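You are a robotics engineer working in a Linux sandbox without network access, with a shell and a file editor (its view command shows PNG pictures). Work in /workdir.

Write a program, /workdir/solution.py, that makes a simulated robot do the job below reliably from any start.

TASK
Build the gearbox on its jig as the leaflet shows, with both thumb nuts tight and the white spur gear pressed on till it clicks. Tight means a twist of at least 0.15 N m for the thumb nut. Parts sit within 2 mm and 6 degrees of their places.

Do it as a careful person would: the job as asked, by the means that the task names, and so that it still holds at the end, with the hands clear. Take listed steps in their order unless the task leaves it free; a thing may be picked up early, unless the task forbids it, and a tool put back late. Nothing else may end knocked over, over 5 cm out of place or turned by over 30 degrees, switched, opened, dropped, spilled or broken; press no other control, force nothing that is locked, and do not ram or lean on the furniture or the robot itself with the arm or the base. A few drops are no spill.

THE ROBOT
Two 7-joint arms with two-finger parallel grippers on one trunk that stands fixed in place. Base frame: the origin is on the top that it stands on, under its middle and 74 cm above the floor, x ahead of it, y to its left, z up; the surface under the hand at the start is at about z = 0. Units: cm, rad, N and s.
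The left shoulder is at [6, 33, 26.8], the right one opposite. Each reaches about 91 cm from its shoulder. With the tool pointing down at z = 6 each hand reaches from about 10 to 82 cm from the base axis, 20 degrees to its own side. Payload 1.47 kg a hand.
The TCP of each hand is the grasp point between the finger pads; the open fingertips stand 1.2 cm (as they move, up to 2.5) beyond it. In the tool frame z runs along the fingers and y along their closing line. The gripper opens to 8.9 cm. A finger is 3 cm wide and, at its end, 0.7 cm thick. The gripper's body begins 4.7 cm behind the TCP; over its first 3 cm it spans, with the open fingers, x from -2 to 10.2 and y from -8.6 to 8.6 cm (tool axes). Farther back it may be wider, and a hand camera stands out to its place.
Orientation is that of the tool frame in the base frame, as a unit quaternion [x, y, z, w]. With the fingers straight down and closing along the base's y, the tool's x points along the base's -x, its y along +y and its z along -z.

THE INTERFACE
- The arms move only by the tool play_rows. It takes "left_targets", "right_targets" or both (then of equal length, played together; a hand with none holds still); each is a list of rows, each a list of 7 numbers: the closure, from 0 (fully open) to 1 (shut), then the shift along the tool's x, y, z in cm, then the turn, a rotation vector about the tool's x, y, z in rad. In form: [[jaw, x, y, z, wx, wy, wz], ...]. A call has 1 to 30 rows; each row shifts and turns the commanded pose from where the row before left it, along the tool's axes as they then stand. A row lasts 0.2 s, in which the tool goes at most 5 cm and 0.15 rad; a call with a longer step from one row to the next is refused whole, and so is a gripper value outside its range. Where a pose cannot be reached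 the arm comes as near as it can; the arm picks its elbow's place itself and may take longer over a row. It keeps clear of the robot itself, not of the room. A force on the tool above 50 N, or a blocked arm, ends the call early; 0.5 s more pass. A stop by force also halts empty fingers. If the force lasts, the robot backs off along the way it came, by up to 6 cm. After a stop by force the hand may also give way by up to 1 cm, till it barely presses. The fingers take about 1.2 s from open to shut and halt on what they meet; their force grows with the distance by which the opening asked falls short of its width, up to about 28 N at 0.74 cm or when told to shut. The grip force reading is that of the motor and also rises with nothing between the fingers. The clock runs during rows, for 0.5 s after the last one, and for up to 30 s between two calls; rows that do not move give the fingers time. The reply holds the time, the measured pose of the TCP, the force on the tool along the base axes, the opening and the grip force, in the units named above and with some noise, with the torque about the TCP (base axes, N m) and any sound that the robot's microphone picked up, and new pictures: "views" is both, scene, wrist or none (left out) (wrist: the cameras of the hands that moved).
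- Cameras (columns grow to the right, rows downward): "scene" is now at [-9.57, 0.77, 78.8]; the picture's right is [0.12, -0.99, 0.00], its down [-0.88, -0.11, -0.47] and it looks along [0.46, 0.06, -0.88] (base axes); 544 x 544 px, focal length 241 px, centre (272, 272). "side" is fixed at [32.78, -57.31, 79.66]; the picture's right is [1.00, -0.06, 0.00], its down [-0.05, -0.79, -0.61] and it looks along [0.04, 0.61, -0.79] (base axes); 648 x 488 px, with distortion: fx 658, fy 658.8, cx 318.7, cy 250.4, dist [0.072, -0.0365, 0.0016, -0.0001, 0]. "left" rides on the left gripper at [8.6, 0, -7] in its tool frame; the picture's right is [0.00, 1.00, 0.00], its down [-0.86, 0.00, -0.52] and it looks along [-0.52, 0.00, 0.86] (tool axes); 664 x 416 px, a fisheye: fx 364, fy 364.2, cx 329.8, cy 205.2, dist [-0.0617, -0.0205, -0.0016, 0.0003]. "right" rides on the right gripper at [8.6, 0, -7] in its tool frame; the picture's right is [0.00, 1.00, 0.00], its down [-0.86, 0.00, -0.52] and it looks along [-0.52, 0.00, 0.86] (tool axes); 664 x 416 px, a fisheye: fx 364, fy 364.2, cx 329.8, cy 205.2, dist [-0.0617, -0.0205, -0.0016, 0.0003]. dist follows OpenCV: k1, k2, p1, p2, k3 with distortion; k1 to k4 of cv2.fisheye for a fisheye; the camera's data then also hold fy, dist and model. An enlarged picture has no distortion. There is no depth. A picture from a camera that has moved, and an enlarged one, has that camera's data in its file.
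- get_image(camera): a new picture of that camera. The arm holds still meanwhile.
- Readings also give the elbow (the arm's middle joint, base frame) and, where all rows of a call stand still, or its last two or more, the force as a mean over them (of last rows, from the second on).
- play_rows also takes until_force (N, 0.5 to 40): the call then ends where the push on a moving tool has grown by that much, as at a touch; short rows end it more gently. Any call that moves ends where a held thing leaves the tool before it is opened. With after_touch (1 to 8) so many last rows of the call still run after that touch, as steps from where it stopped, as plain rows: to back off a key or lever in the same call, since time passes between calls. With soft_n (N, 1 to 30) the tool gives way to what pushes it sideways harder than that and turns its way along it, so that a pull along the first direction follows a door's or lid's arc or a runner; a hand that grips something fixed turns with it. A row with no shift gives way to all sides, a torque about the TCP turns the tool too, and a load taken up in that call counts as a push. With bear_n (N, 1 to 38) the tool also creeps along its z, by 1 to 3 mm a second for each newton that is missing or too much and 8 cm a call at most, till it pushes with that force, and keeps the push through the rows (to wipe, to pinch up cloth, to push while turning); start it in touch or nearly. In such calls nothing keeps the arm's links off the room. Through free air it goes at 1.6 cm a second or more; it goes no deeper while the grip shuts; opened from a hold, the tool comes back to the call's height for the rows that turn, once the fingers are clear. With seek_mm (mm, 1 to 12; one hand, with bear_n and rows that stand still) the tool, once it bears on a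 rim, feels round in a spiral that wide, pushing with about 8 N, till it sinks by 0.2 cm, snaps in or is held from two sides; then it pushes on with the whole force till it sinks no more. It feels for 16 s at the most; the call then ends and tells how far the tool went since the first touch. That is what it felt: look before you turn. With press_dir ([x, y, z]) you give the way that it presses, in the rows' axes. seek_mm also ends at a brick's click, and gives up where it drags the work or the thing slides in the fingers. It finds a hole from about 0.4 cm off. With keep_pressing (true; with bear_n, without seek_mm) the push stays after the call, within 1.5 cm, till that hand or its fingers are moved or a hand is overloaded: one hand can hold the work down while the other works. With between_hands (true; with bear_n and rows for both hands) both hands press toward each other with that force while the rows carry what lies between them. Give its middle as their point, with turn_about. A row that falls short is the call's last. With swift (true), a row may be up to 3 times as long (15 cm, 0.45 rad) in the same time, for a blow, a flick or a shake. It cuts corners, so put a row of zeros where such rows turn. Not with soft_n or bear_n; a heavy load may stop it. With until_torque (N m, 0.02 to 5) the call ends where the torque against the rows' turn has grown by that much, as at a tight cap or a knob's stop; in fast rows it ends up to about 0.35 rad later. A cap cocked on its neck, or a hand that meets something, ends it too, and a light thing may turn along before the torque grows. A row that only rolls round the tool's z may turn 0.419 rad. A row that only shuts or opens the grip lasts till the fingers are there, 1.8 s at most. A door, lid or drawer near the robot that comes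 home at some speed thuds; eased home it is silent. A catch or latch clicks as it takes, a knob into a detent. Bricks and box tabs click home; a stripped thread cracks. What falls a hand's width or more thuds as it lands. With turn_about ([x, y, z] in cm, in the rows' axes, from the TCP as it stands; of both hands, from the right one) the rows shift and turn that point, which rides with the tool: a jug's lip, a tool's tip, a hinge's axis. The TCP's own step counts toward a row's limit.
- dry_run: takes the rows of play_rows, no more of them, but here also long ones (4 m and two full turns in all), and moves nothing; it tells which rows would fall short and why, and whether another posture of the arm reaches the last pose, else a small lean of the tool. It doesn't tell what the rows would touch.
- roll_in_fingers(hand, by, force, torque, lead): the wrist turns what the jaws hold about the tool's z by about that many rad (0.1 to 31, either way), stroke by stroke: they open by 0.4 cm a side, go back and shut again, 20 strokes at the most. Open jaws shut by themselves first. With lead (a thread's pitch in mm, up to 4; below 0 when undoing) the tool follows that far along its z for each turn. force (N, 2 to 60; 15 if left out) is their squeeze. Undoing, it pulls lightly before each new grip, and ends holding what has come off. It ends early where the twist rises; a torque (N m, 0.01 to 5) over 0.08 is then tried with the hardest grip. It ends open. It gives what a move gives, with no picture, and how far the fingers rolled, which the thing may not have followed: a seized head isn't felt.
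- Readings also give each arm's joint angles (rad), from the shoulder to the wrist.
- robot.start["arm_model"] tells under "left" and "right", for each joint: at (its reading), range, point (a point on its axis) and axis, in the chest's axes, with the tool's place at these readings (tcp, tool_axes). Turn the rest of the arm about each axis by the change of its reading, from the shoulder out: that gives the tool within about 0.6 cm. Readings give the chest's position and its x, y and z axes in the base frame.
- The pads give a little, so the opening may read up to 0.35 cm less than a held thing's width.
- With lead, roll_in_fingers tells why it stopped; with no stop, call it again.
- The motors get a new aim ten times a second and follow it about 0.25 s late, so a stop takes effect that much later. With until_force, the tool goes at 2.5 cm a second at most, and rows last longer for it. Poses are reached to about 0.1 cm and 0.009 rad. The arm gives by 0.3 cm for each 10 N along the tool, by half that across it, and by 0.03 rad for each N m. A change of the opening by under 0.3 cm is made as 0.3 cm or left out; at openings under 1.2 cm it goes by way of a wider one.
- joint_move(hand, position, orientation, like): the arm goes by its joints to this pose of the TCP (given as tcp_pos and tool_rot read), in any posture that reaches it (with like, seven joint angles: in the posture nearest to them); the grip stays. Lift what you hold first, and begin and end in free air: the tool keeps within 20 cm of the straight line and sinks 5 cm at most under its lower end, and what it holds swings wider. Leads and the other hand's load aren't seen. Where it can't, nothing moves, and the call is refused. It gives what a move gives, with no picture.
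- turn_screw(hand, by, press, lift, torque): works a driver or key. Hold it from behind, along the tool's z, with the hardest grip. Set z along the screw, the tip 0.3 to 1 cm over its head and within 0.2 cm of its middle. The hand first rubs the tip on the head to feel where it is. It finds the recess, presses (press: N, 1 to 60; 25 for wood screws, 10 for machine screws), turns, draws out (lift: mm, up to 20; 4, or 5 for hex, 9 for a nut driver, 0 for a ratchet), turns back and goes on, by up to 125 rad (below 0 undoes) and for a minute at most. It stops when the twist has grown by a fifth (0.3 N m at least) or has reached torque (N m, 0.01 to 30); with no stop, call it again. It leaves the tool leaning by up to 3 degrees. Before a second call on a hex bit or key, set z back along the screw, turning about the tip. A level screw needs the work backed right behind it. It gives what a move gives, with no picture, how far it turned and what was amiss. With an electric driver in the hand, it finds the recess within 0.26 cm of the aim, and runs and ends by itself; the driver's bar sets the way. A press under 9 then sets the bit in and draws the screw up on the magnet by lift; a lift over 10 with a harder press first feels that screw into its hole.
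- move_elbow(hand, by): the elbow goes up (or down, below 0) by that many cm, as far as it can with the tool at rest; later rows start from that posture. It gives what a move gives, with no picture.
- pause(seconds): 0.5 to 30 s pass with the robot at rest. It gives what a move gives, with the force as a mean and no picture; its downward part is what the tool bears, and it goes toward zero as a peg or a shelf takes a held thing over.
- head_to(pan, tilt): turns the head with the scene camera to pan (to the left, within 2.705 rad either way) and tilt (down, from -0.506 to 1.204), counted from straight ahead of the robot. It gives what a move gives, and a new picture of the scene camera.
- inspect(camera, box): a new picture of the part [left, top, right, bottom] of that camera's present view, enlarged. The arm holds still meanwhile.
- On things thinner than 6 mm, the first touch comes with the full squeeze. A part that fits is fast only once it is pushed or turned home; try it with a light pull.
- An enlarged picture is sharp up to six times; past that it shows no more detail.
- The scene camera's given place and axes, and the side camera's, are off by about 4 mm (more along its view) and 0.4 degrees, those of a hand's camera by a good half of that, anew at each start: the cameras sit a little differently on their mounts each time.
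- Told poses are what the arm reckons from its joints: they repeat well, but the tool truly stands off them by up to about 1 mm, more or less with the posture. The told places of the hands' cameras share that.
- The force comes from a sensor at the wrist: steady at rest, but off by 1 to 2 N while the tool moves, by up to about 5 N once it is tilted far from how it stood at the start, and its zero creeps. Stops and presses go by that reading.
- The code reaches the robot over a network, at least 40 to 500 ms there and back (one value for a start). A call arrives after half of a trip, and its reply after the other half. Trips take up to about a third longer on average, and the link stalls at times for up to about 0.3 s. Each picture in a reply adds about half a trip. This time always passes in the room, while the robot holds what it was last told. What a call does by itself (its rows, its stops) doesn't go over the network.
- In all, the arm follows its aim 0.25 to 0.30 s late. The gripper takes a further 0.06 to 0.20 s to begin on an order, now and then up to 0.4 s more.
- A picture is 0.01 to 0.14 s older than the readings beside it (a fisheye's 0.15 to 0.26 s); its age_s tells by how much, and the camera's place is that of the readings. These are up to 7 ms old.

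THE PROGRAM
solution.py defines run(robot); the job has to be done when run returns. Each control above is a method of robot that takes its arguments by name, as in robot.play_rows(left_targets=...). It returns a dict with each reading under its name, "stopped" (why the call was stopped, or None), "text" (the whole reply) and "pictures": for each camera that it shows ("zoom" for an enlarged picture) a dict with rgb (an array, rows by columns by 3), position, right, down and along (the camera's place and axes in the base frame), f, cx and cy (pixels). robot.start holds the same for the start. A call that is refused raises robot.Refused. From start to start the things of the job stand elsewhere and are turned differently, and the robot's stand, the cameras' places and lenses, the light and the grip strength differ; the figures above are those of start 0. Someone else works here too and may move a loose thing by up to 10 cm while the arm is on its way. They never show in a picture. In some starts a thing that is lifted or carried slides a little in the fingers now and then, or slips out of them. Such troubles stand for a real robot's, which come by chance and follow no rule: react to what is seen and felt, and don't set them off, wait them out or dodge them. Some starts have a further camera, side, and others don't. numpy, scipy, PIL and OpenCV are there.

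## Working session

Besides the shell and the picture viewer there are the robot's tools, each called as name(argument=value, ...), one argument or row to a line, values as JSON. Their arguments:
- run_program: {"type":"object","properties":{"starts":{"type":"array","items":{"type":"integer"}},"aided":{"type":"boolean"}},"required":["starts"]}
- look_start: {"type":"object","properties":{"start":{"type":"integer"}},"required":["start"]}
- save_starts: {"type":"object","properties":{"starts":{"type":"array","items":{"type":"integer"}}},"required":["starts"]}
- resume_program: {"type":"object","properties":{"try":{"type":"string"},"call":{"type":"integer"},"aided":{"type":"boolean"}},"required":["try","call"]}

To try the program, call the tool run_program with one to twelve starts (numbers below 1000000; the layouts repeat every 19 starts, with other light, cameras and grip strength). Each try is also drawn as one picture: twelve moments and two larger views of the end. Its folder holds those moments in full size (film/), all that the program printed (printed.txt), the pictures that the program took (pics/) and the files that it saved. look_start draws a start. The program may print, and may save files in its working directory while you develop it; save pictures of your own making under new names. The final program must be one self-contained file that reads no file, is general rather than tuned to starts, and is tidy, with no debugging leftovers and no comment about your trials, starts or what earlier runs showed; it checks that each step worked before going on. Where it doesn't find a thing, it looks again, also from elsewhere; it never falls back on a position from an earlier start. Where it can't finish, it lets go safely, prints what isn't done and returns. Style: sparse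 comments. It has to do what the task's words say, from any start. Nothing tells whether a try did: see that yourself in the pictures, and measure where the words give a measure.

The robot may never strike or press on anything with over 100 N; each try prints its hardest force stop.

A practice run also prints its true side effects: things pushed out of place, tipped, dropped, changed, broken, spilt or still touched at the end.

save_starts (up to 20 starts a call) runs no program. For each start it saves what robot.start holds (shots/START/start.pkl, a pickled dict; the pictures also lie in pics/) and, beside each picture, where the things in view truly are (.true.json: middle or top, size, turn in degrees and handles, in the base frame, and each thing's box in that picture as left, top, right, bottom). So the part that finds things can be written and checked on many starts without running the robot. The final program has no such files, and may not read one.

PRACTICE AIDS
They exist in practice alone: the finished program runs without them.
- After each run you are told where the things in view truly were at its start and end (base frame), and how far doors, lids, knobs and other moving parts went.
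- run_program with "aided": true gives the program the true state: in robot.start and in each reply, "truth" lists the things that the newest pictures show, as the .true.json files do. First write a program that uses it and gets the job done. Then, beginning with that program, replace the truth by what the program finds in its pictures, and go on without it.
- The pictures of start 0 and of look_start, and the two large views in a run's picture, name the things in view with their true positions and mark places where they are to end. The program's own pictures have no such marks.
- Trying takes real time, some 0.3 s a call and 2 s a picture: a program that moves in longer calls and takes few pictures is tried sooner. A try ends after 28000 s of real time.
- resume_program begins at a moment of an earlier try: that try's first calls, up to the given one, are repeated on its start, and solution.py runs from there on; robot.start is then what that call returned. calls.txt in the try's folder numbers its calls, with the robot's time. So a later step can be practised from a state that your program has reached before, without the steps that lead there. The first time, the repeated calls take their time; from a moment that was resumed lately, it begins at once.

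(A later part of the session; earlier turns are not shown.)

```bash
cd /workdir && ls -la . src tools dev && wc -l src/* && cat src/a_head.py src/b_kin.py src/c_solid.py src/d_parts.py
```

```text
.:
total 136
drwxr-xr-x 10 agent agent  4096 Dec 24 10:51 .
drwxr-xr-x 22 root  root   4096 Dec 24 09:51 ..
drwxr-xr-x  2 agent agent  4096 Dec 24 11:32 dev
drwxr-xr-x  2 agent agent  4096 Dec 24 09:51 pics
drwxr-xr-x 24 agent agent  4096 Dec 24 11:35 runs
drwxr-xr-x 21 agent agent  4096 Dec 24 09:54 shots
-rw-r--r--  1 agent agent 96652 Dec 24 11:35 solution.py
drwxr-xr-x  2 agent agent  4096 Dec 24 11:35 src
drwxr-xr-x  3 agent agent  4096 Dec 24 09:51 start0
drwxr-xr-x  2 agent agent  4096 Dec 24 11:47 tools
drwxr-xr-x  2 agent agent  4096 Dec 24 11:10 view

dev:
total 96
drwxr-xr-x  2 agent agent 4096 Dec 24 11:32 .
drwxr-xr-x 10 agent agent 4096 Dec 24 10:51 ..
-rw-r--r--  1 agent agent 2116 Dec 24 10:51 dbg.py
-rw-r--r--  1 agent agent 1394 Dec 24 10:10 dims.py
-rw-r--r--  1 agent agent 1331 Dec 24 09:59 e1.py
-rw-r--r--  1 agent agent 1319 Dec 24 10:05 e2.py
-rw-r--r--  1 agent agent 1184 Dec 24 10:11 e3.py
-rw-r--r--  1 agent agent  931 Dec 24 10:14 e4.py
-rw-r--r--  1 agent agent 1454 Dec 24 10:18 e5.py
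-rw-r--r--  1 agent agent 1060 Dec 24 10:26 e6.py
-rw-r--r--  1 agent agent  641 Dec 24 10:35 e7.py
-rw-r--r--  1 agent agent 3579 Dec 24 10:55 e8.py
-rw-r--r--  1 agent agent 5331 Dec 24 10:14 lib0.py
-rw-r--r--  1 agent agent 1145 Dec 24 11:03 mounts.pkl
-rw-r--r--  1 agent agent 1777 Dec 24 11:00 t_col.py
-rw-r--r--  1 agent agent 1412 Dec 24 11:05 t_dim.py
-rw-r--r--  1 agent agent  714 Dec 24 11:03 t_jig.py
-rw-r--r--  1 agent agent 1312 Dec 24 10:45 t_kin.py
-rw-r--r--  1 agent agent 1105 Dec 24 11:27 t_loc.py
-rw-r--r--  1 agent agent 1769 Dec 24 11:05 t_part.py
-rw-r--r--  1 agent agent 2406 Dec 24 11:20 t_survey.py
-rw-r--r--  1 agent agent 3337 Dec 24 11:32 trace.py
-rw-r--r--  1 agent agent 2994 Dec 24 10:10 vis0.py

src:
total 112
drwxr-xr-x  2 agent agent  4096 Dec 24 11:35 .
drwxr-xr-x 10 agent agent  4096 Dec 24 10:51 ..
-rw-r--r--  1 agent agent  1331 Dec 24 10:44 a_head.py
-rw-r--r--  1 agent agent  6375 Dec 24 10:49 b_kin.py
-rw-r--r--  1 agent agent  2744 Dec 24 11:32 c_solid.py
-rw-r--r--  1 agent agent 11535 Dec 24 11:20 d_parts.py
-rw-r--r--  1 agent agent 19091 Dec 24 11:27 e_vision.py
-rw-r--r--  1 agent agent 13934 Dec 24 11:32 f_arm.py
-rw-r--r--  1 agent agent  6209 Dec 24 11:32 g_bench.py
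-rw-r--r--  1 agent agent  7175 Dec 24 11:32 h_plan.py
-rw-r--r--  1 agent agent 22805 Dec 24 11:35 i_job.py

tools:
total 44
drwxr-xr-x  2 agent agent 4096 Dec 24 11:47 .
drwxr-xr-x 10 agent agent 4096 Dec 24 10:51 ..
-rwxr-xr-x  1 agent agent  423 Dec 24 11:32 build.sh
-rw-r--r--  1 agent agent  695 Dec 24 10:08 geo.py
-rwxr-xr-x  1 agent agent  322 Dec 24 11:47 lg
-rw-r--r--  1 agent agent  419 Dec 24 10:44 load.py
-rw-r--r--  1 agent agent  966 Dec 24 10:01 mont.py
-rw-r--r--  1 agent agent 1409 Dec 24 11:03 off.py
-rw-r--r--  1 agent agent 1016 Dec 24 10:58 pics.py
-rw-r--r--  1 agent agent  431 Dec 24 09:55 starts.py
-rw-r--r--  1 agent agent 1094 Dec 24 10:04 top.py
   62 src/a_head.py
  117 src/b_kin.py
   65 src/c_solid.py
  208 src/d_parts.py
  350 src/e_vision.py
  277 src/f_arm.py
  118 src/g_bench.py
  132 src/h_plan.py
  473 src/i_job.py
 1802 total
"""Builds the gearbox on its jig. Lengths are in cm, angles in rad."""
import cv2
import numpy as np
from scipy import ndimage
from scipy.spatial.transform import Rotation

PI = np.pi
X, Y, Z = np.eye(3)


class Trouble(Exception):
    """A step did not work out."""


def unit(v):
    return v / np.maximum(np.linalg.norm(v, axis=-1, keepdims=True), 1e-9)


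def norm(v):
    return np.linalg.norm(v, axis=-1)


def dot(a, b):
    return (a * b).sum(-1)


def wrap(a, period=2 * PI):
    return (a + period / 2) % period - period / 2


def rot(v):
    v = np.asarray(v, float)
    return Rotation.from_rotvec(v.reshape(-1, 3)).as_matrix().reshape(v.shape + (3,))


def rotvec(R):
    return Rotation.from_matrix(R).as_rotvec()


def heading(a):
    return np.stack([np.cos(a), np.sin(a), 0 * a], -1)


def frame(z, x):
    """Axes with the given z, and x as near the given one as can be."""
    z, x = np.broadcast_arrays(unit(z), x)
    y = unit(np.cross(z, x))
    return np.stack([np.cross(y, z), y, z], -1)


def facing(a):
    """Tool pointing down, with its camera side toward the azimuth a."""
    return frame(-Z, heading(a))


def tilt_of(axis):
    return float(np.arccos(np.clip(axis[2], -1, 1)))


def chain(a, b, n, r):
    """Balls (x, y, z, radius) in a row."""
    return np.c_[np.linspace(a, b, n), np.full(n, r)]


# ---------------------------------------------------------------- the arm's geometry

# Balls round the left arm's links, from its shoulder, with all joints at zero. The right arm mirrors it.
LINKS = [
    (0, np.r_[[[0, 0, -26.8, 6.5], [-7.5, 0, -24, 2.5]], chain([0, 0, -22], [0, 0, -10], 4, 5.1)]),
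    (1, chain([0, 0, -5], [0, 0.5, 0], 2, 6.2)),
    (2, np.r_[chain([0, -7, 0], [0, -7, 11], 3, 5.8), chain([0, -3.5, 13], [0, 0, 15], 2, 5.8)]),
    (3, chain([0, 0, 20], [5.25, -0.5, 29.3], 3, 5.8)),
    (4, np.r_[chain([5.25, 6.5, 29.3], [-2.5, 6.5, 41], 3, 5.4), chain([-2.5, 2.5, 43], [-2.5, 0, 46], 2, 5.2)]),
    (5, np.r_[chain([-2.5, 0, 50], [-2.5, 4, 57], 3, 4.8), chain([-2.5, 5, 63.6], [-2.5, -0.5, 63.6], 2, 5.0)]),
    (6, chain([-10.1, 0, 62], [-10.1, 0, 71], 3, 4.8)),
]


def hand_balls(opening):
    """Balls that enclose the gripper and its camera, in the tool frame."""
    face, tip = opening / 2, fingertip(opening)
    balls = [chain([0, -2.2, -11], [0, 2.2, -11], 2, 4.0), chain([0, -3, -7.2], [0, 3, -7.2], 3, 2.9),
             chain([4.5, 0, -12], [9.2, 0, -8], 3, 2.3), chain([-4.3, 0, -11.5], [-4.3, 0, -8.6], 2, 2.3)]
    for s in (-1, 1):
        for back, out, r, n in [(0.4, 0.35, 0.42, 4), (1.2, 0.4, 0.5, 4), (2.1, 0.45, 0.58, 3), (3.1, 0.6, 0.7, 3),
                                (4.4, 1.2, 1.2, 2), (6.1, 2.4, 1.5, 2)]:
            edge = max(1.55 - r, 0.4)
            balls.append(chain([-edge, s * (face + out), tip - back], [edge, s * (face + out), tip - back], n, r))
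        balls.append([[0, s * (face + 6.2) / 2, -6.4, 2.0]])
    return np.vstack(balls)


def fingertip(opening):
    """How far the fingertips stand beyond the TCP."""
    return float(np.sqrt(5.5 ** 2 - (opening / 2 - 0.9) ** 2) - 2.98)


class Kinematics:
    def __init__(self, model, chest):
        self.limits = np.array(model['range'])
        self.point, self.axis = np.array(model['point']) + chest, unit(np.array(model['axis']))
        self.tcp = np.array(model['tcp']) + chest
        self.tool = Rotation.from_matrix(np.array(model['tool_axes']).T).as_matrix()
        R, t = self.links(-np.array(model['at']))
        self.point = np.einsum('kij,kj->ki', R[:7], self.point) + t[:7]
        self.axis = np.einsum('kij,kj->ki', R[:7], self.axis)
        self.tcp, self.tool = R[7] @ self.tcp + t[7], R[7] @ self.tool
        self.shoulder = self.point[1]
        self.owner = np.concatenate([[k] * len(b) for k, b in LINKS])
        self.balls = np.vstack([b for _, b in LINKS]) * [1, np.sign(self.shoulder[1]), 1, 1] + np.r_[self.shoulder, 0]

    def links(self, q):
        """Rotation and shift of each link, for any array of postures."""
        turns = rot(self.axis * q[..., None])
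        R, t = [np.broadcast_to(np.eye(3), q.shape[:-1] + (3, 3))], [np.zeros(q.shape[:-1] + (3,))]
        for k in range(7):
            R.append(R[k] @ turns[..., k, :, :])
            t.append(t[k] + (R[k] - R[k + 1]) @ self.point[k])
        return np.stack(R, -3), np.stack(t, -2)

    def pose(self, q):
        R, t = self.links(q)
        return R[..., 7, :, :] @ self.tcp + t[..., 7, :], R[..., 7, :, :] @ self.tool

    def body(self, q, hand):
        """Middles and radii of the links' balls, followed by the hand's."""
        R, t = self.links(q)
        arm = np.einsum('...kij,kj->...ki', R[..., self.owner, :, :], self.balls[:, :3]) + t[..., self.owner, :]
        local = hand[:, :3] @ self.tool.T + self.tcp
        tool = np.einsum('...ij,kj->...ki', R[..., 7, :, :], local) + t[..., 7:, :]
        return np.concatenate([arm, tool], -2), np.r_[self.balls[:, 3], hand[:, 3]]

    def postures(self, p, R):
        """All postures that reach a pose, in steps of the last joint."""
        a = self.axis
        q7 = np.tile(np.linspace(-2.95, 2.95, 119), 2)
        branch = np.repeat([1, -1], 119)[:, None]
        R6 = R @ self.tool.T @ rot(-q7[:, None] * a[6])
        reach = p + R6 @ (self.point[5] - self.tcp) - self.shoulder
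        upper, fore = self.point[3] - self.shoulder, self.point[5] - self.point[3]
        c, s = upper @ fore, upper @ np.cross(a[3], fore)
        bend = (dot(reach, reach) - upper @ upper - fore @ fore) / 2 / np.hypot(c, s)
        q4 = np.arctan2(s, c) + np.arccos(np.clip(bend, -1, 1))
        R4 = rot(q4[:, None] * a[3])
        home, a5, a6 = unit(upper + R4 @ fore), R4 @ a[4], R6 @ a[5]
        across = unit(reach) - dot(unit(reach), a6)[:, None] * a6
        k = (dot(home, a5) / np.maximum(norm(across), 1e-6))[:, None]
        forearm = k * unit(across) + branch * np.sqrt(np.clip(1 - k * k, 0, 1)) * np.cross(a6, unit(across))
        R3 = frame(reach, forearm) @ frame(home, a5).swapaxes(1, 2)
        q1, q2 = np.arctan2(R3[:, 1, 2], R3[:, 0, 2]), np.arccos(np.clip(R3[:, 2, 2], -1, 1))
        q3 = np.arctan2(R3[:, 2, 1], -R3[:, 2, 0])
        wrist = (R3 @ R4).swapaxes(1, 2) @ R6
        m, n = wrist @ a[5], a[4] @ wrist
        q5 = np.arctan2(m @ np.cross(a[4], a[5]), m @ a[5])
        q6 = -np.arctan2(n @ np.cross(a[5], a[4]), n @ a[4])
        sense = np.sign([a[0, 2], a[1, 1], a[2, 2], 1, 1, 1, 1])
        real = (np.abs(bend) < 0.995) & (np.abs(k[:, 0]) < 1)
        q = np.vstack([np.stack([wrap(q1 + f), g * q2, wrap(q3 + f), q4, q5, q6, q7], 1)[real] * sense
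                       for f, g in ((0, 1), (PI, -1))])
        return q[self.room(q) > 0.06]

    def room(self, q):
        return np.minimum(q - self.limits[:, 0], self.limits[:, 1] - q).min(-1)

    def follow(self, q, p, R):
        """The postures that the arm slides into from q on its way to a pose, and which of them arrive."""
        q = q.copy()
        for _ in range(12):
            L, t = self.links(q)
            at = L[:, 7] @ self.tcp + t[:, 7]
            miss = np.c_[(p - at) / 30, rotvec(R @ (L[:, 7] @ self.tool).swapaxes(1, 2))]
            if np.abs(miss).max() < 1e-3:
                break
            axes = np.einsum('nkij,kj->nki', L[:, :7], self.axis)
            points = np.einsum('nkij,kj->nki', L[:, :7], self.point) + t[:, :7]
            J = np.concatenate([np.cross(axes, at[:, None] - points) / 30, axes], 2)
            step = (J @ np.linalg.solve(J.swapaxes(1, 2) @ J + 1e-4 * np.eye(6), miss[..., None]))[..., 0]
            q += step / np.maximum(1, np.abs(step).max(1, keepdims=True) / 0.2)
        return q, (np.abs(miss).max(1) < 3e-3) & (self.room(q) > 0.03)


# ---------------------------------------------------------------- solids

def block(middle, half, corner=0.0, R=np.eye(3)):
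    """A box with rounded upright edges, as one row: middle, half sizes, corner radius, axes."""
    return np.r_[middle, half, corner, R.ravel()][None]


def drum(r, z0, z1, x=0.0, y=0.0):
    return block([x, y, (z0 + z1) / 2], [r, r, (z1 - z0) / 2], r)


def moved(solids, p, R):
    axes = R @ solids[:, 7:].reshape(-1, 3, 3)
    return np.c_[solids[:, :3] @ R.T + p, solids[:, 3:7], axes.reshape(-1, 9)]


def inside_axes(points, solids, shift=True):
    axes = solids[:, 7:].reshape(-1, 3, 3)
    local = (points @ axes.transpose(1, 0, 2).reshape(3, -1)).reshape(points.shape[:-1] + (len(solids), 3))
    return local - np.einsum('mi,mij->mj', solids[:, :3], axes) if shift else local


def corner_distance(a, b):
    return np.hypot(np.maximum(a, 0), np.maximum(b, 0)) + np.minimum(np.maximum(a, b), 0)


def outline_distance(local, solids):
    r = solids[:, 6]
    return corner_distance(np.abs(local[..., 0]) - solids[:, 3] + r, np.abs(local[..., 1]) - solids[:, 4] + r) - r


def distance(points, solids):
    """Signed distance from each point to the nearest solid."""
    local = inside_axes(points, solids)
    return corner_distance(outline_distance(local, solids), np.abs(local[..., 2]) - solids[:, 5]).min(-1, initial=99)


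def hidden(points, eye, solids, skin=0.03):
    """Which points have a solid between them and the eye."""
    a, d = inside_axes(points, solids), inside_axes(unit(eye - points), solids, False)
    ends = (np.array([-1, 1])[:, None, None] * (solids[:, 5] - skin) - a[..., 2]) / (d[..., 2] + 1e-9)
    enter, leave = np.maximum(ends.min(0), 0), np.minimum(ends.max(0), norm(eye - points)[:, None])
    nearest = np.clip(-dot(a[..., :2], d[..., :2]) / (dot(d[..., :2], d[..., :2]) + 1e-9), enter, leave)
    t = np.stack([enter, nearest, leave])[..., None]
    return ((outline_distance(a + t * d, solids).min(0) < -skin) & (leave > enter)).any(1)


def behind_balls(points, eye, middles, radii):
    ray, to = unit(points - eye), middles - eye
    along = ray @ to.T
    return ((dot(to, to) - along ** 2 < radii ** 2) & (along > 0) & (along < norm(points - eye)[:, None])).any(1)


MAST = np.vstack([drum(5.3, 0, 3.2), drum(3.6, 3, 7.5), block([-1.9, 0, 8.9], [9.3, 2.45, 1.8], 0.6),
                  block([-8.2, 0, 41], [1.8, 1.8, 32], 1.8, rot(-0.245 * Y))])
HEAD = drum(8, 68, 86, -12)
BASES = np.vstack([drum(6.4, 0, 1.5, 6, y) for y in (-33, 33)])
BENCH = block([0, 0, -50], [300, 300, 50])


def wall(point, normal):
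    """The half space behind a plane."""
    return block(np.asarray(point) - 100 * normal, [400, 400, 100], 0, frame(normal, normal[[1, 2, 0]] + 0.1))


# ---------------------------------------------------------------- what the things look like

YELLOW, GREEN, BLUE, RED, GREY, WHITE, DARK, BUSY = range(8)


def ring(r, z, x=0.0, y=0.0, weight=1.0, pitch=0.2):
    """Edges are rows of place, direction and weight."""
    a = np.linspace(0, 2 * PI, max(12, int(2 * PI * r / pitch)), endpoint=False)
    return np.c_[r * heading(a) + [x, y, z], heading(a + PI / 2), np.full(len(a), weight)]


def edge(a, b, weight=1.0, pitch=0.3):
    a, b = np.array(a, float), np.array(b, float)
    n = int(norm(b - a) / pitch) + 1
    return np.c_[a + (np.arange(n)[:, None] + 0.5) / n * (b - a), np.tile(np.r_[unit(b - a), weight], (n, 1))]


def rectangle(x, y, z, corner=0.0, weight=1.0, pitch=0.5):
    a, b = x - corner, y - corner
    sides = [edge([s * x, -b, z], [s * x, b, z], weight, pitch) for s in (-1, 1)]
    sides += [edge([-a, s * y, z], [a, s * y, z], weight, pitch / 2) for s in (-1, 1)]
    if corner > 0.5:
        arcs = ring(corner, z, weight=weight, pitch=pitch / 2)[1:]
        arcs[:, :2] += np.sign(arcs[:, :2]) * [a, b]
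        sides.append(arcs)
    return np.vstack(sides)


def around(edges, n):
    turns = rot(np.arange(n)[:, None] * 2 * PI / n * Z)
    return np.vstack([np.c_[edges[:, :3] @ R.T, edges[:, 3:6] @ R.T, edges[:, 6]] for R in turns])


def teeth(n, tip, z0, z1):
    root, waist = tip - 0.325, tip - 0.17
    tooth = [edge([tip - 0.02, 0, z0 + 0.1], [tip - 0.02, 0, z1 - 0.1], 0.5, 0.5)]
    for z in (z0, z1):
        for s in (-1, 1):
            tooth += [edge([root, s * 0.113, z], [waist, s * 0.105, z], 0.6), edge([waist, s * 0.11, z], [tip, s * 0.035, z])]
        tooth.append(np.r_[root * heading(PI / n) + z * Z, heading(PI / n + PI / 2), 1][None])
    return around(np.vstack(tooth), n)


def dots(colour, r, z, weight=1.0, n=10):
    """Paint is rows of place, colour and weight."""
    return np.c_[r * heading(np.arange(n) * 2 * PI / n) + z * Z, np.tile([colour, weight], (n, 1))]


def patch(colour, xs, ys, z, weight=1.0):
    return np.array([[x, y, z, colour, weight] for x in xs for y in ys])


def shaft_edges(top):
    rims = [ring(0.26, z) for z in (0, top)] + [ring(0.4, z) for z in (0.14, top - 0.14)]
    return np.vstack(rims + [ring(0.6, 2.88), ring(0.6, 0.62, weight=0.5)])


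def leanings(*tilts):
    """Attitudes of a round thing: for each tilt (in degrees), evenly spread directions."""
    return [rot(np.radians(t) * heading(a)) for t in tilts
            for a in np.linspace(0, 2 * PI, max(1, int(20 * np.sin(np.radians(t)))), endpoint=False)]


def turnings(span, step):
    return [rot(a * Z) for a in np.radians(np.arange(-span, span, step))]


class Kind:
    """A sort of thing in its own axes: z along its axis, the origin under its foot."""

    def __init__(self, name, solids, edges, paint, attitudes, halo=(), pattern=(), period=0.0, smooth=(), grain=0.14):
        self.name, self.solids, self.attitudes, self.grain = name, np.vstack(solids), attitudes, grain
        self.edges, self.paint = np.vstack(edges), np.vstack(paint)
        self.halo = np.vstack([np.zeros((0, 5)), *halo]) * [1, 1, 1, 1, -1]
        self.pattern, self.period = np.vstack([np.zeros((0, 7)), *pattern]), period
        self.smooth = self.solids[list(smooth)]
        self.height = (self.solids[:, 2] + self.solids[:, 5]).max()
        self.middle = self.height / 2 * Z
        self.size = norm(np.r_[self.edges, self.pattern][:, :3] - self.middle).max()
        self.round = not self.solids[:, :2].any() and np.allclose(self.solids[:, 3], self.solids[:, 6])

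    def sides(self, eye):
        """The outlines of the smooth cylinders as seen from a point."""
        lines = [np.zeros((0, 7))]
        for x, y, z, r, _, half in self.smooth[:, :6]:
            to = eye[:2] - [x, y]
            for s in (-1, 1) if norm(to) > 3 * r else ():
                at = r * heading(np.arctan2(to[1], to[0]) + s * np.arccos(r / norm(to))) + [x, y, z]
                lines.append(edge(at - (half - 0.1) * Z, at + (half - 0.1) * Z, 0.8, 0.2))
        return np.vstack(lines)

    def depth(self, R):
        """How far the thing reaches below its middle."""
        up, s = R[2], self.solids
        flat = (s[:, 3:5] - s[:, 6:7]) @ np.abs(up[:2]) + s[:, 6] * norm(up[:2])
        return (flat + s[:, 5] * abs(up[2]) - (s[:, :3] - self.middle) @ up).max()


def shafted_gear(name, colour, z0, z1, pinion=False):
    solids, edges = [drum(0.4, 0, 4.2), drum(0.61, 0.6, 2.9), drum(2.69, z0, z1)], [shaft_edges(4.2)]
    paint = [dots(colour, r, z) for r in (1.3, 2.2) for z in (z0, z1)] + [dots(colour, 2.69, (z0 + z1) / 2)]
    if pinion:
        solids.append(drum(1.19, 0.7, z0))
        edges.append(around(edge([1.18, 0, 0.8], [1.18, 0, z0 - 0.1], 0.6), 28))
        paint += [dots(colour, 1.19, 1.0, 2), dots(colour, 0.8, 0.7)]
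    return Kind(name, solids, edges, paint,
                leanings(0, 19, 37, 55, 125, 143, 161, 180), [dots(colour, 2.95, z, n=16) for z in (z0 - 0.15, z1 + 0.15)],
                [teeth(34, 2.7, z0, z1)], 2 * PI / 34, (0, 1), 0.17)


POCKETS, POSTS = (-3.6, 0.0, 3.6), (-7.6, 7.6)
JIG = Kind('jig', [block([0, 0, 0.4], [3.8, 10.8, 0.4], 0.3), block([0, 0, 1.85], [2.2, 8.8, 1.05], 0.8)]
           + [drum(r, 2.9, top, 0, y) for y in POSTS for r, top in ((0.58, 5.4), (0.3, 7.5))],
           [rectangle(2.2, 8.8, 2.87, 0.8), rectangle(3.8, 10.8, 0.75, 0.3, 0.4)] + [ring(1.21, 2.9, 0, y) for y in POCKETS]
           + [ring(0.2, 7.5, 0, y) for y in POSTS] + [ring(0.32, 0.99, x, y) for x in (-2.92, 2.92) for y in (-9.92, 9.92)],
           [patch(YELLOW, (-1.7, 1.7), np.linspace(-8, 8, 9), 2.9), patch(DARK, (-2, 0, 2), (-10, 10), 0.8, 2),
            patch(BLUE, [-3.2], (-1.4, 1.4), 0.8), patch(GREEN, [-3.2], (-5, -2.2), 0.8)],
           turnings(180, 4), smooth=(3, 5), grain=0.3)
PLATE = Kind('top plate', [block([0, 0, 0.45], [2.2, 8.8, 0.45], 0.8)],
             [rectangle(2.2, 8.8, z, 0.8) for z in (0.02, 0.88)] + [ring(1.14, 0.87, 0, y) for y in POCKETS]
             + [ring(0.67, 0, 0, y) for y in POCKETS] + [ring(0.34, z, 0, y) for y in POSTS for z in (0, 0.9)],
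             [patch(YELLOW, (-1.7, 1.7), np.linspace(-8, 8, 9), z) for z in (0, 0.9)],
             turnings(90, 4) + [R @ rot(PI * Y) for R in turnings(90, 4)],
             [patch(YELLOW, (-2.9, 2.9), np.linspace(-8, 8, 7), 0.45), patch(YELLOW, (-1, 1), (-9.5, 9.5), 0.45)], grain=0.25)
BEARING = Kind('bearing', [drum(1.1, 0, 0.7)],
               [ring(r, z, pitch=0.13) for r in (0.59, 0.91) for z in (0, 0.7)] + [ring(1.09, z, weight=0.5) for z in (0.05, 0.65)],
               [dots(RED, 0.75, z, n=14) for z in (0, 0.7)], leanings(0, 25, 50, 90), smooth=[0], grain=0.1)
NUT = Kind('thumb nut', [drum(0.98, 0, 1.2)],
           [ring(r, z, pitch=0.13) for r in (0.425, 0.94) for z in (0, 1.2)] + [ring(0.33, z, weight=0.5) for z in (0.02, 1.18)],
           [dots(YELLOW, 0.7, z) for z in (0, 1.2)], leanings(0, 25, 50, 90), [dots(YELLOW, 1.25, z, 0.7) for z in (0, 1.2)],
           smooth=[0], grain=0.11)
OUTPUT = shafted_gear('output gear', GREEN, 0.8, 1.6)
IDLER = shafted_gear('idler gear', BLUE, 1.75, 2.6, pinion=True)
INPUT = Kind('input gear', [drum(0.4, 0, 5.2), drum(0.61, 0.6, 2.9), drum(1.19, 1.7, 2.7)], [shaft_edges(5.2)],
             [dots(GREY, 0.75, z, 0.4) for z in (1.7, 2.7)], leanings(0, 19, 37, 55, 72, 90, 108, 125, 143, 161, 180),
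             (), [teeth(14, 1.19, 1.7, 2.7)], 2 * PI / 14, (0, 1), 0.12)
SPUR = Kind('spur gear', [drum(0.85, 0, 1.6), drum(2.36, 0, 0.6)],
            [ring(0.76, 1.6), ring(0.85, 1.5, weight=0.6), *(ring(2.15, z, weight=0.4) for z in (0, 0.6)),
             *(around(edge([2.17, 0, z], [2.35, 0, z], 0.4), 46) for z in (0, 0.6))],
            [dots(GREY, r, z) for r in (0.95, 2.0) for z in (0, 0.6)] + [dots(GREY, 0.4, 1.6, n=4)],
            leanings(0, 19, 37, 143, 161, 180), [dots(GREY, 2.7, z, 0.5) for z in (0, 0.6)],
            [around(ring(0.385, z, 1.46), 6) for z in (0, 0.6)], PI / 3, [0], 0.15)
BLOCK = Kind('gear block', [block([0, 0, 0.6], [6.6, 6.6, 0.6])], [rectangle(6.6, 6.6, 1.2)],
             [patch(GREY, (-5.5, -2, 2, 5.5), (-5.5, -2, 2, 5.5), 1.2)], turnings(45, 5),
             [patch(GREY, (-7.6, 7.6), (-4, 0, 4), 0), patch(GREY, (-4, 0, 4), (-7.6, 7.6), 0)], grain=0.35)
BOARD = Kind('bearing board', [block([0, 0, 0.25], [4.2, 6.7, 0.25])] + [drum(0.75, 0, 1.25, x, y) for x in (-2.4, 2.4) for y in (-4.8, 0, 4.8)],
             [rectangle(4.2, 6.7, 0.5)], [patch(GREY, [0], np.linspace(-6, 6, 7), 0.5), patch(GREY, (-3.3, 3.3), (-2.4, 2.4), 0.5)],
             turnings(90, 5), [patch(GREY, (-5.2, 5.2), (-4, 0, 4), 0), patch(GREY, (-2, 2), (-7.7, 7.7), 0)], grain=0.35)
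SLOPE = rot(0.48 * Y)
LEAFLET = Kind('leaflet', [block(SLOPE @ [0.3, 0, 14.85], [14.85, 21, 0.3], 0, SLOPE @ rot(PI / 2 * Y)), block([15.5, 0, 11], [4, 21, 11])],
               [edge(SLOPE @ a, SLOPE @ b, pitch=1) for a, b in
                [([0, -21, z], [0, 21, z]) for z in (0, 29.7)] + [([0, y, 0], [0, y, 29.7]) for y in (-21, 21)]],
               [np.c_[SLOPE[:, 2] * z + y * Y[None], WHITE, 1] for z in (1, 8, 15, 22, 28) for y in np.linspace(-20, 20, 9)], [],
               [patch(WHITE, [-2], np.linspace(-18, 18, 9), 0), patch(WHITE, [3], (-24, 24), 5), patch(WHITE, [8], (-24, 24), 14)])


class Thing:
    def __init__(self, kind, p, R=np.eye(3), score=0.0):
        self.kind, self.p, self.R, self.score = kind, np.array(p, float), R, score

    @property
    def middle(self):
        return self.p + self.R @ self.kind.middle

    @property
    def axis(self):
        return self.R[:, 2]

    def solids(self):
        return moved(self.kind.solids, self.p, self.R)

    def shifted(self, shift, turn=np.zeros(3), spin=0.0):
        R = rot(turn) @ self.R @ rot(spin * Z)
        return Thing(self.kind, self.middle + shift - R @ self.kind.middle, R, self.score)

    def carried(self, p, R):
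        return Thing(self.kind, p + R @ self.p, R @ self.R, self.score)

    def relative(self, p, R):
        return Thing(self.kind, (self.p - p) @ R, R.T @ self.R, self.score)

    def features(self, view, cover=None):
        """The edges that a camera sees, which of them spin with the thing, and its paint; in its own axes."""
        kind, eye = self.kind, (view.eye - self.p) @ self.R
        edges = np.vstack([kind.pattern, kind.edges, kind.sides(eye)])
        halo = kind.halo[~hidden(kind.halo[:, :3], 2 * kind.halo[:, :3] - eye, kind.solids, -0.15)]
        paint = np.r_[kind.paint, halo]
        points = np.r_[edges[:, :3], paint[:, :3]]
        seen = ~hidden(points, eye, kind.solids)
        if cover is not None:
            seen &= view.sees(points @ self.R.T + self.p, cover)
        spins = np.arange(len(edges)) < len(kind.pattern)
        return edges[seen[:len(edges)]], spins[seen[:len(edges)]], paint[seen[len(edges):]]

    def balls(self):
        """Balls that fill the thing, to keep it clear of others."""
        balls = []
        for x, y, z, hx, hy, hz, r in self.kind.solids[:, :7]:
            if hy <= hz:
                balls.append(chain([x, y, z - hz + hx], [x, y, z + hz - hx], int(hz / hx) + 1, hx))
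            elif hx == hy:
                balls.append(np.c_[ring(hx - hz, z, pitch=2 * hz)[:, :3], np.full(len(ring(hx - hz, z, pitch=2 * hz)), hz)])
            else:
                balls += [chain([s * (hx - hz), hz - hy, z], [s * (hx - hz), hy - hz, z], 13, hz) for s in (-1, 1)]
        balls = np.vstack(balls)
        return np.c_[balls[:, :3] @ self.R.T + self.p, balls[:, 3]]
```

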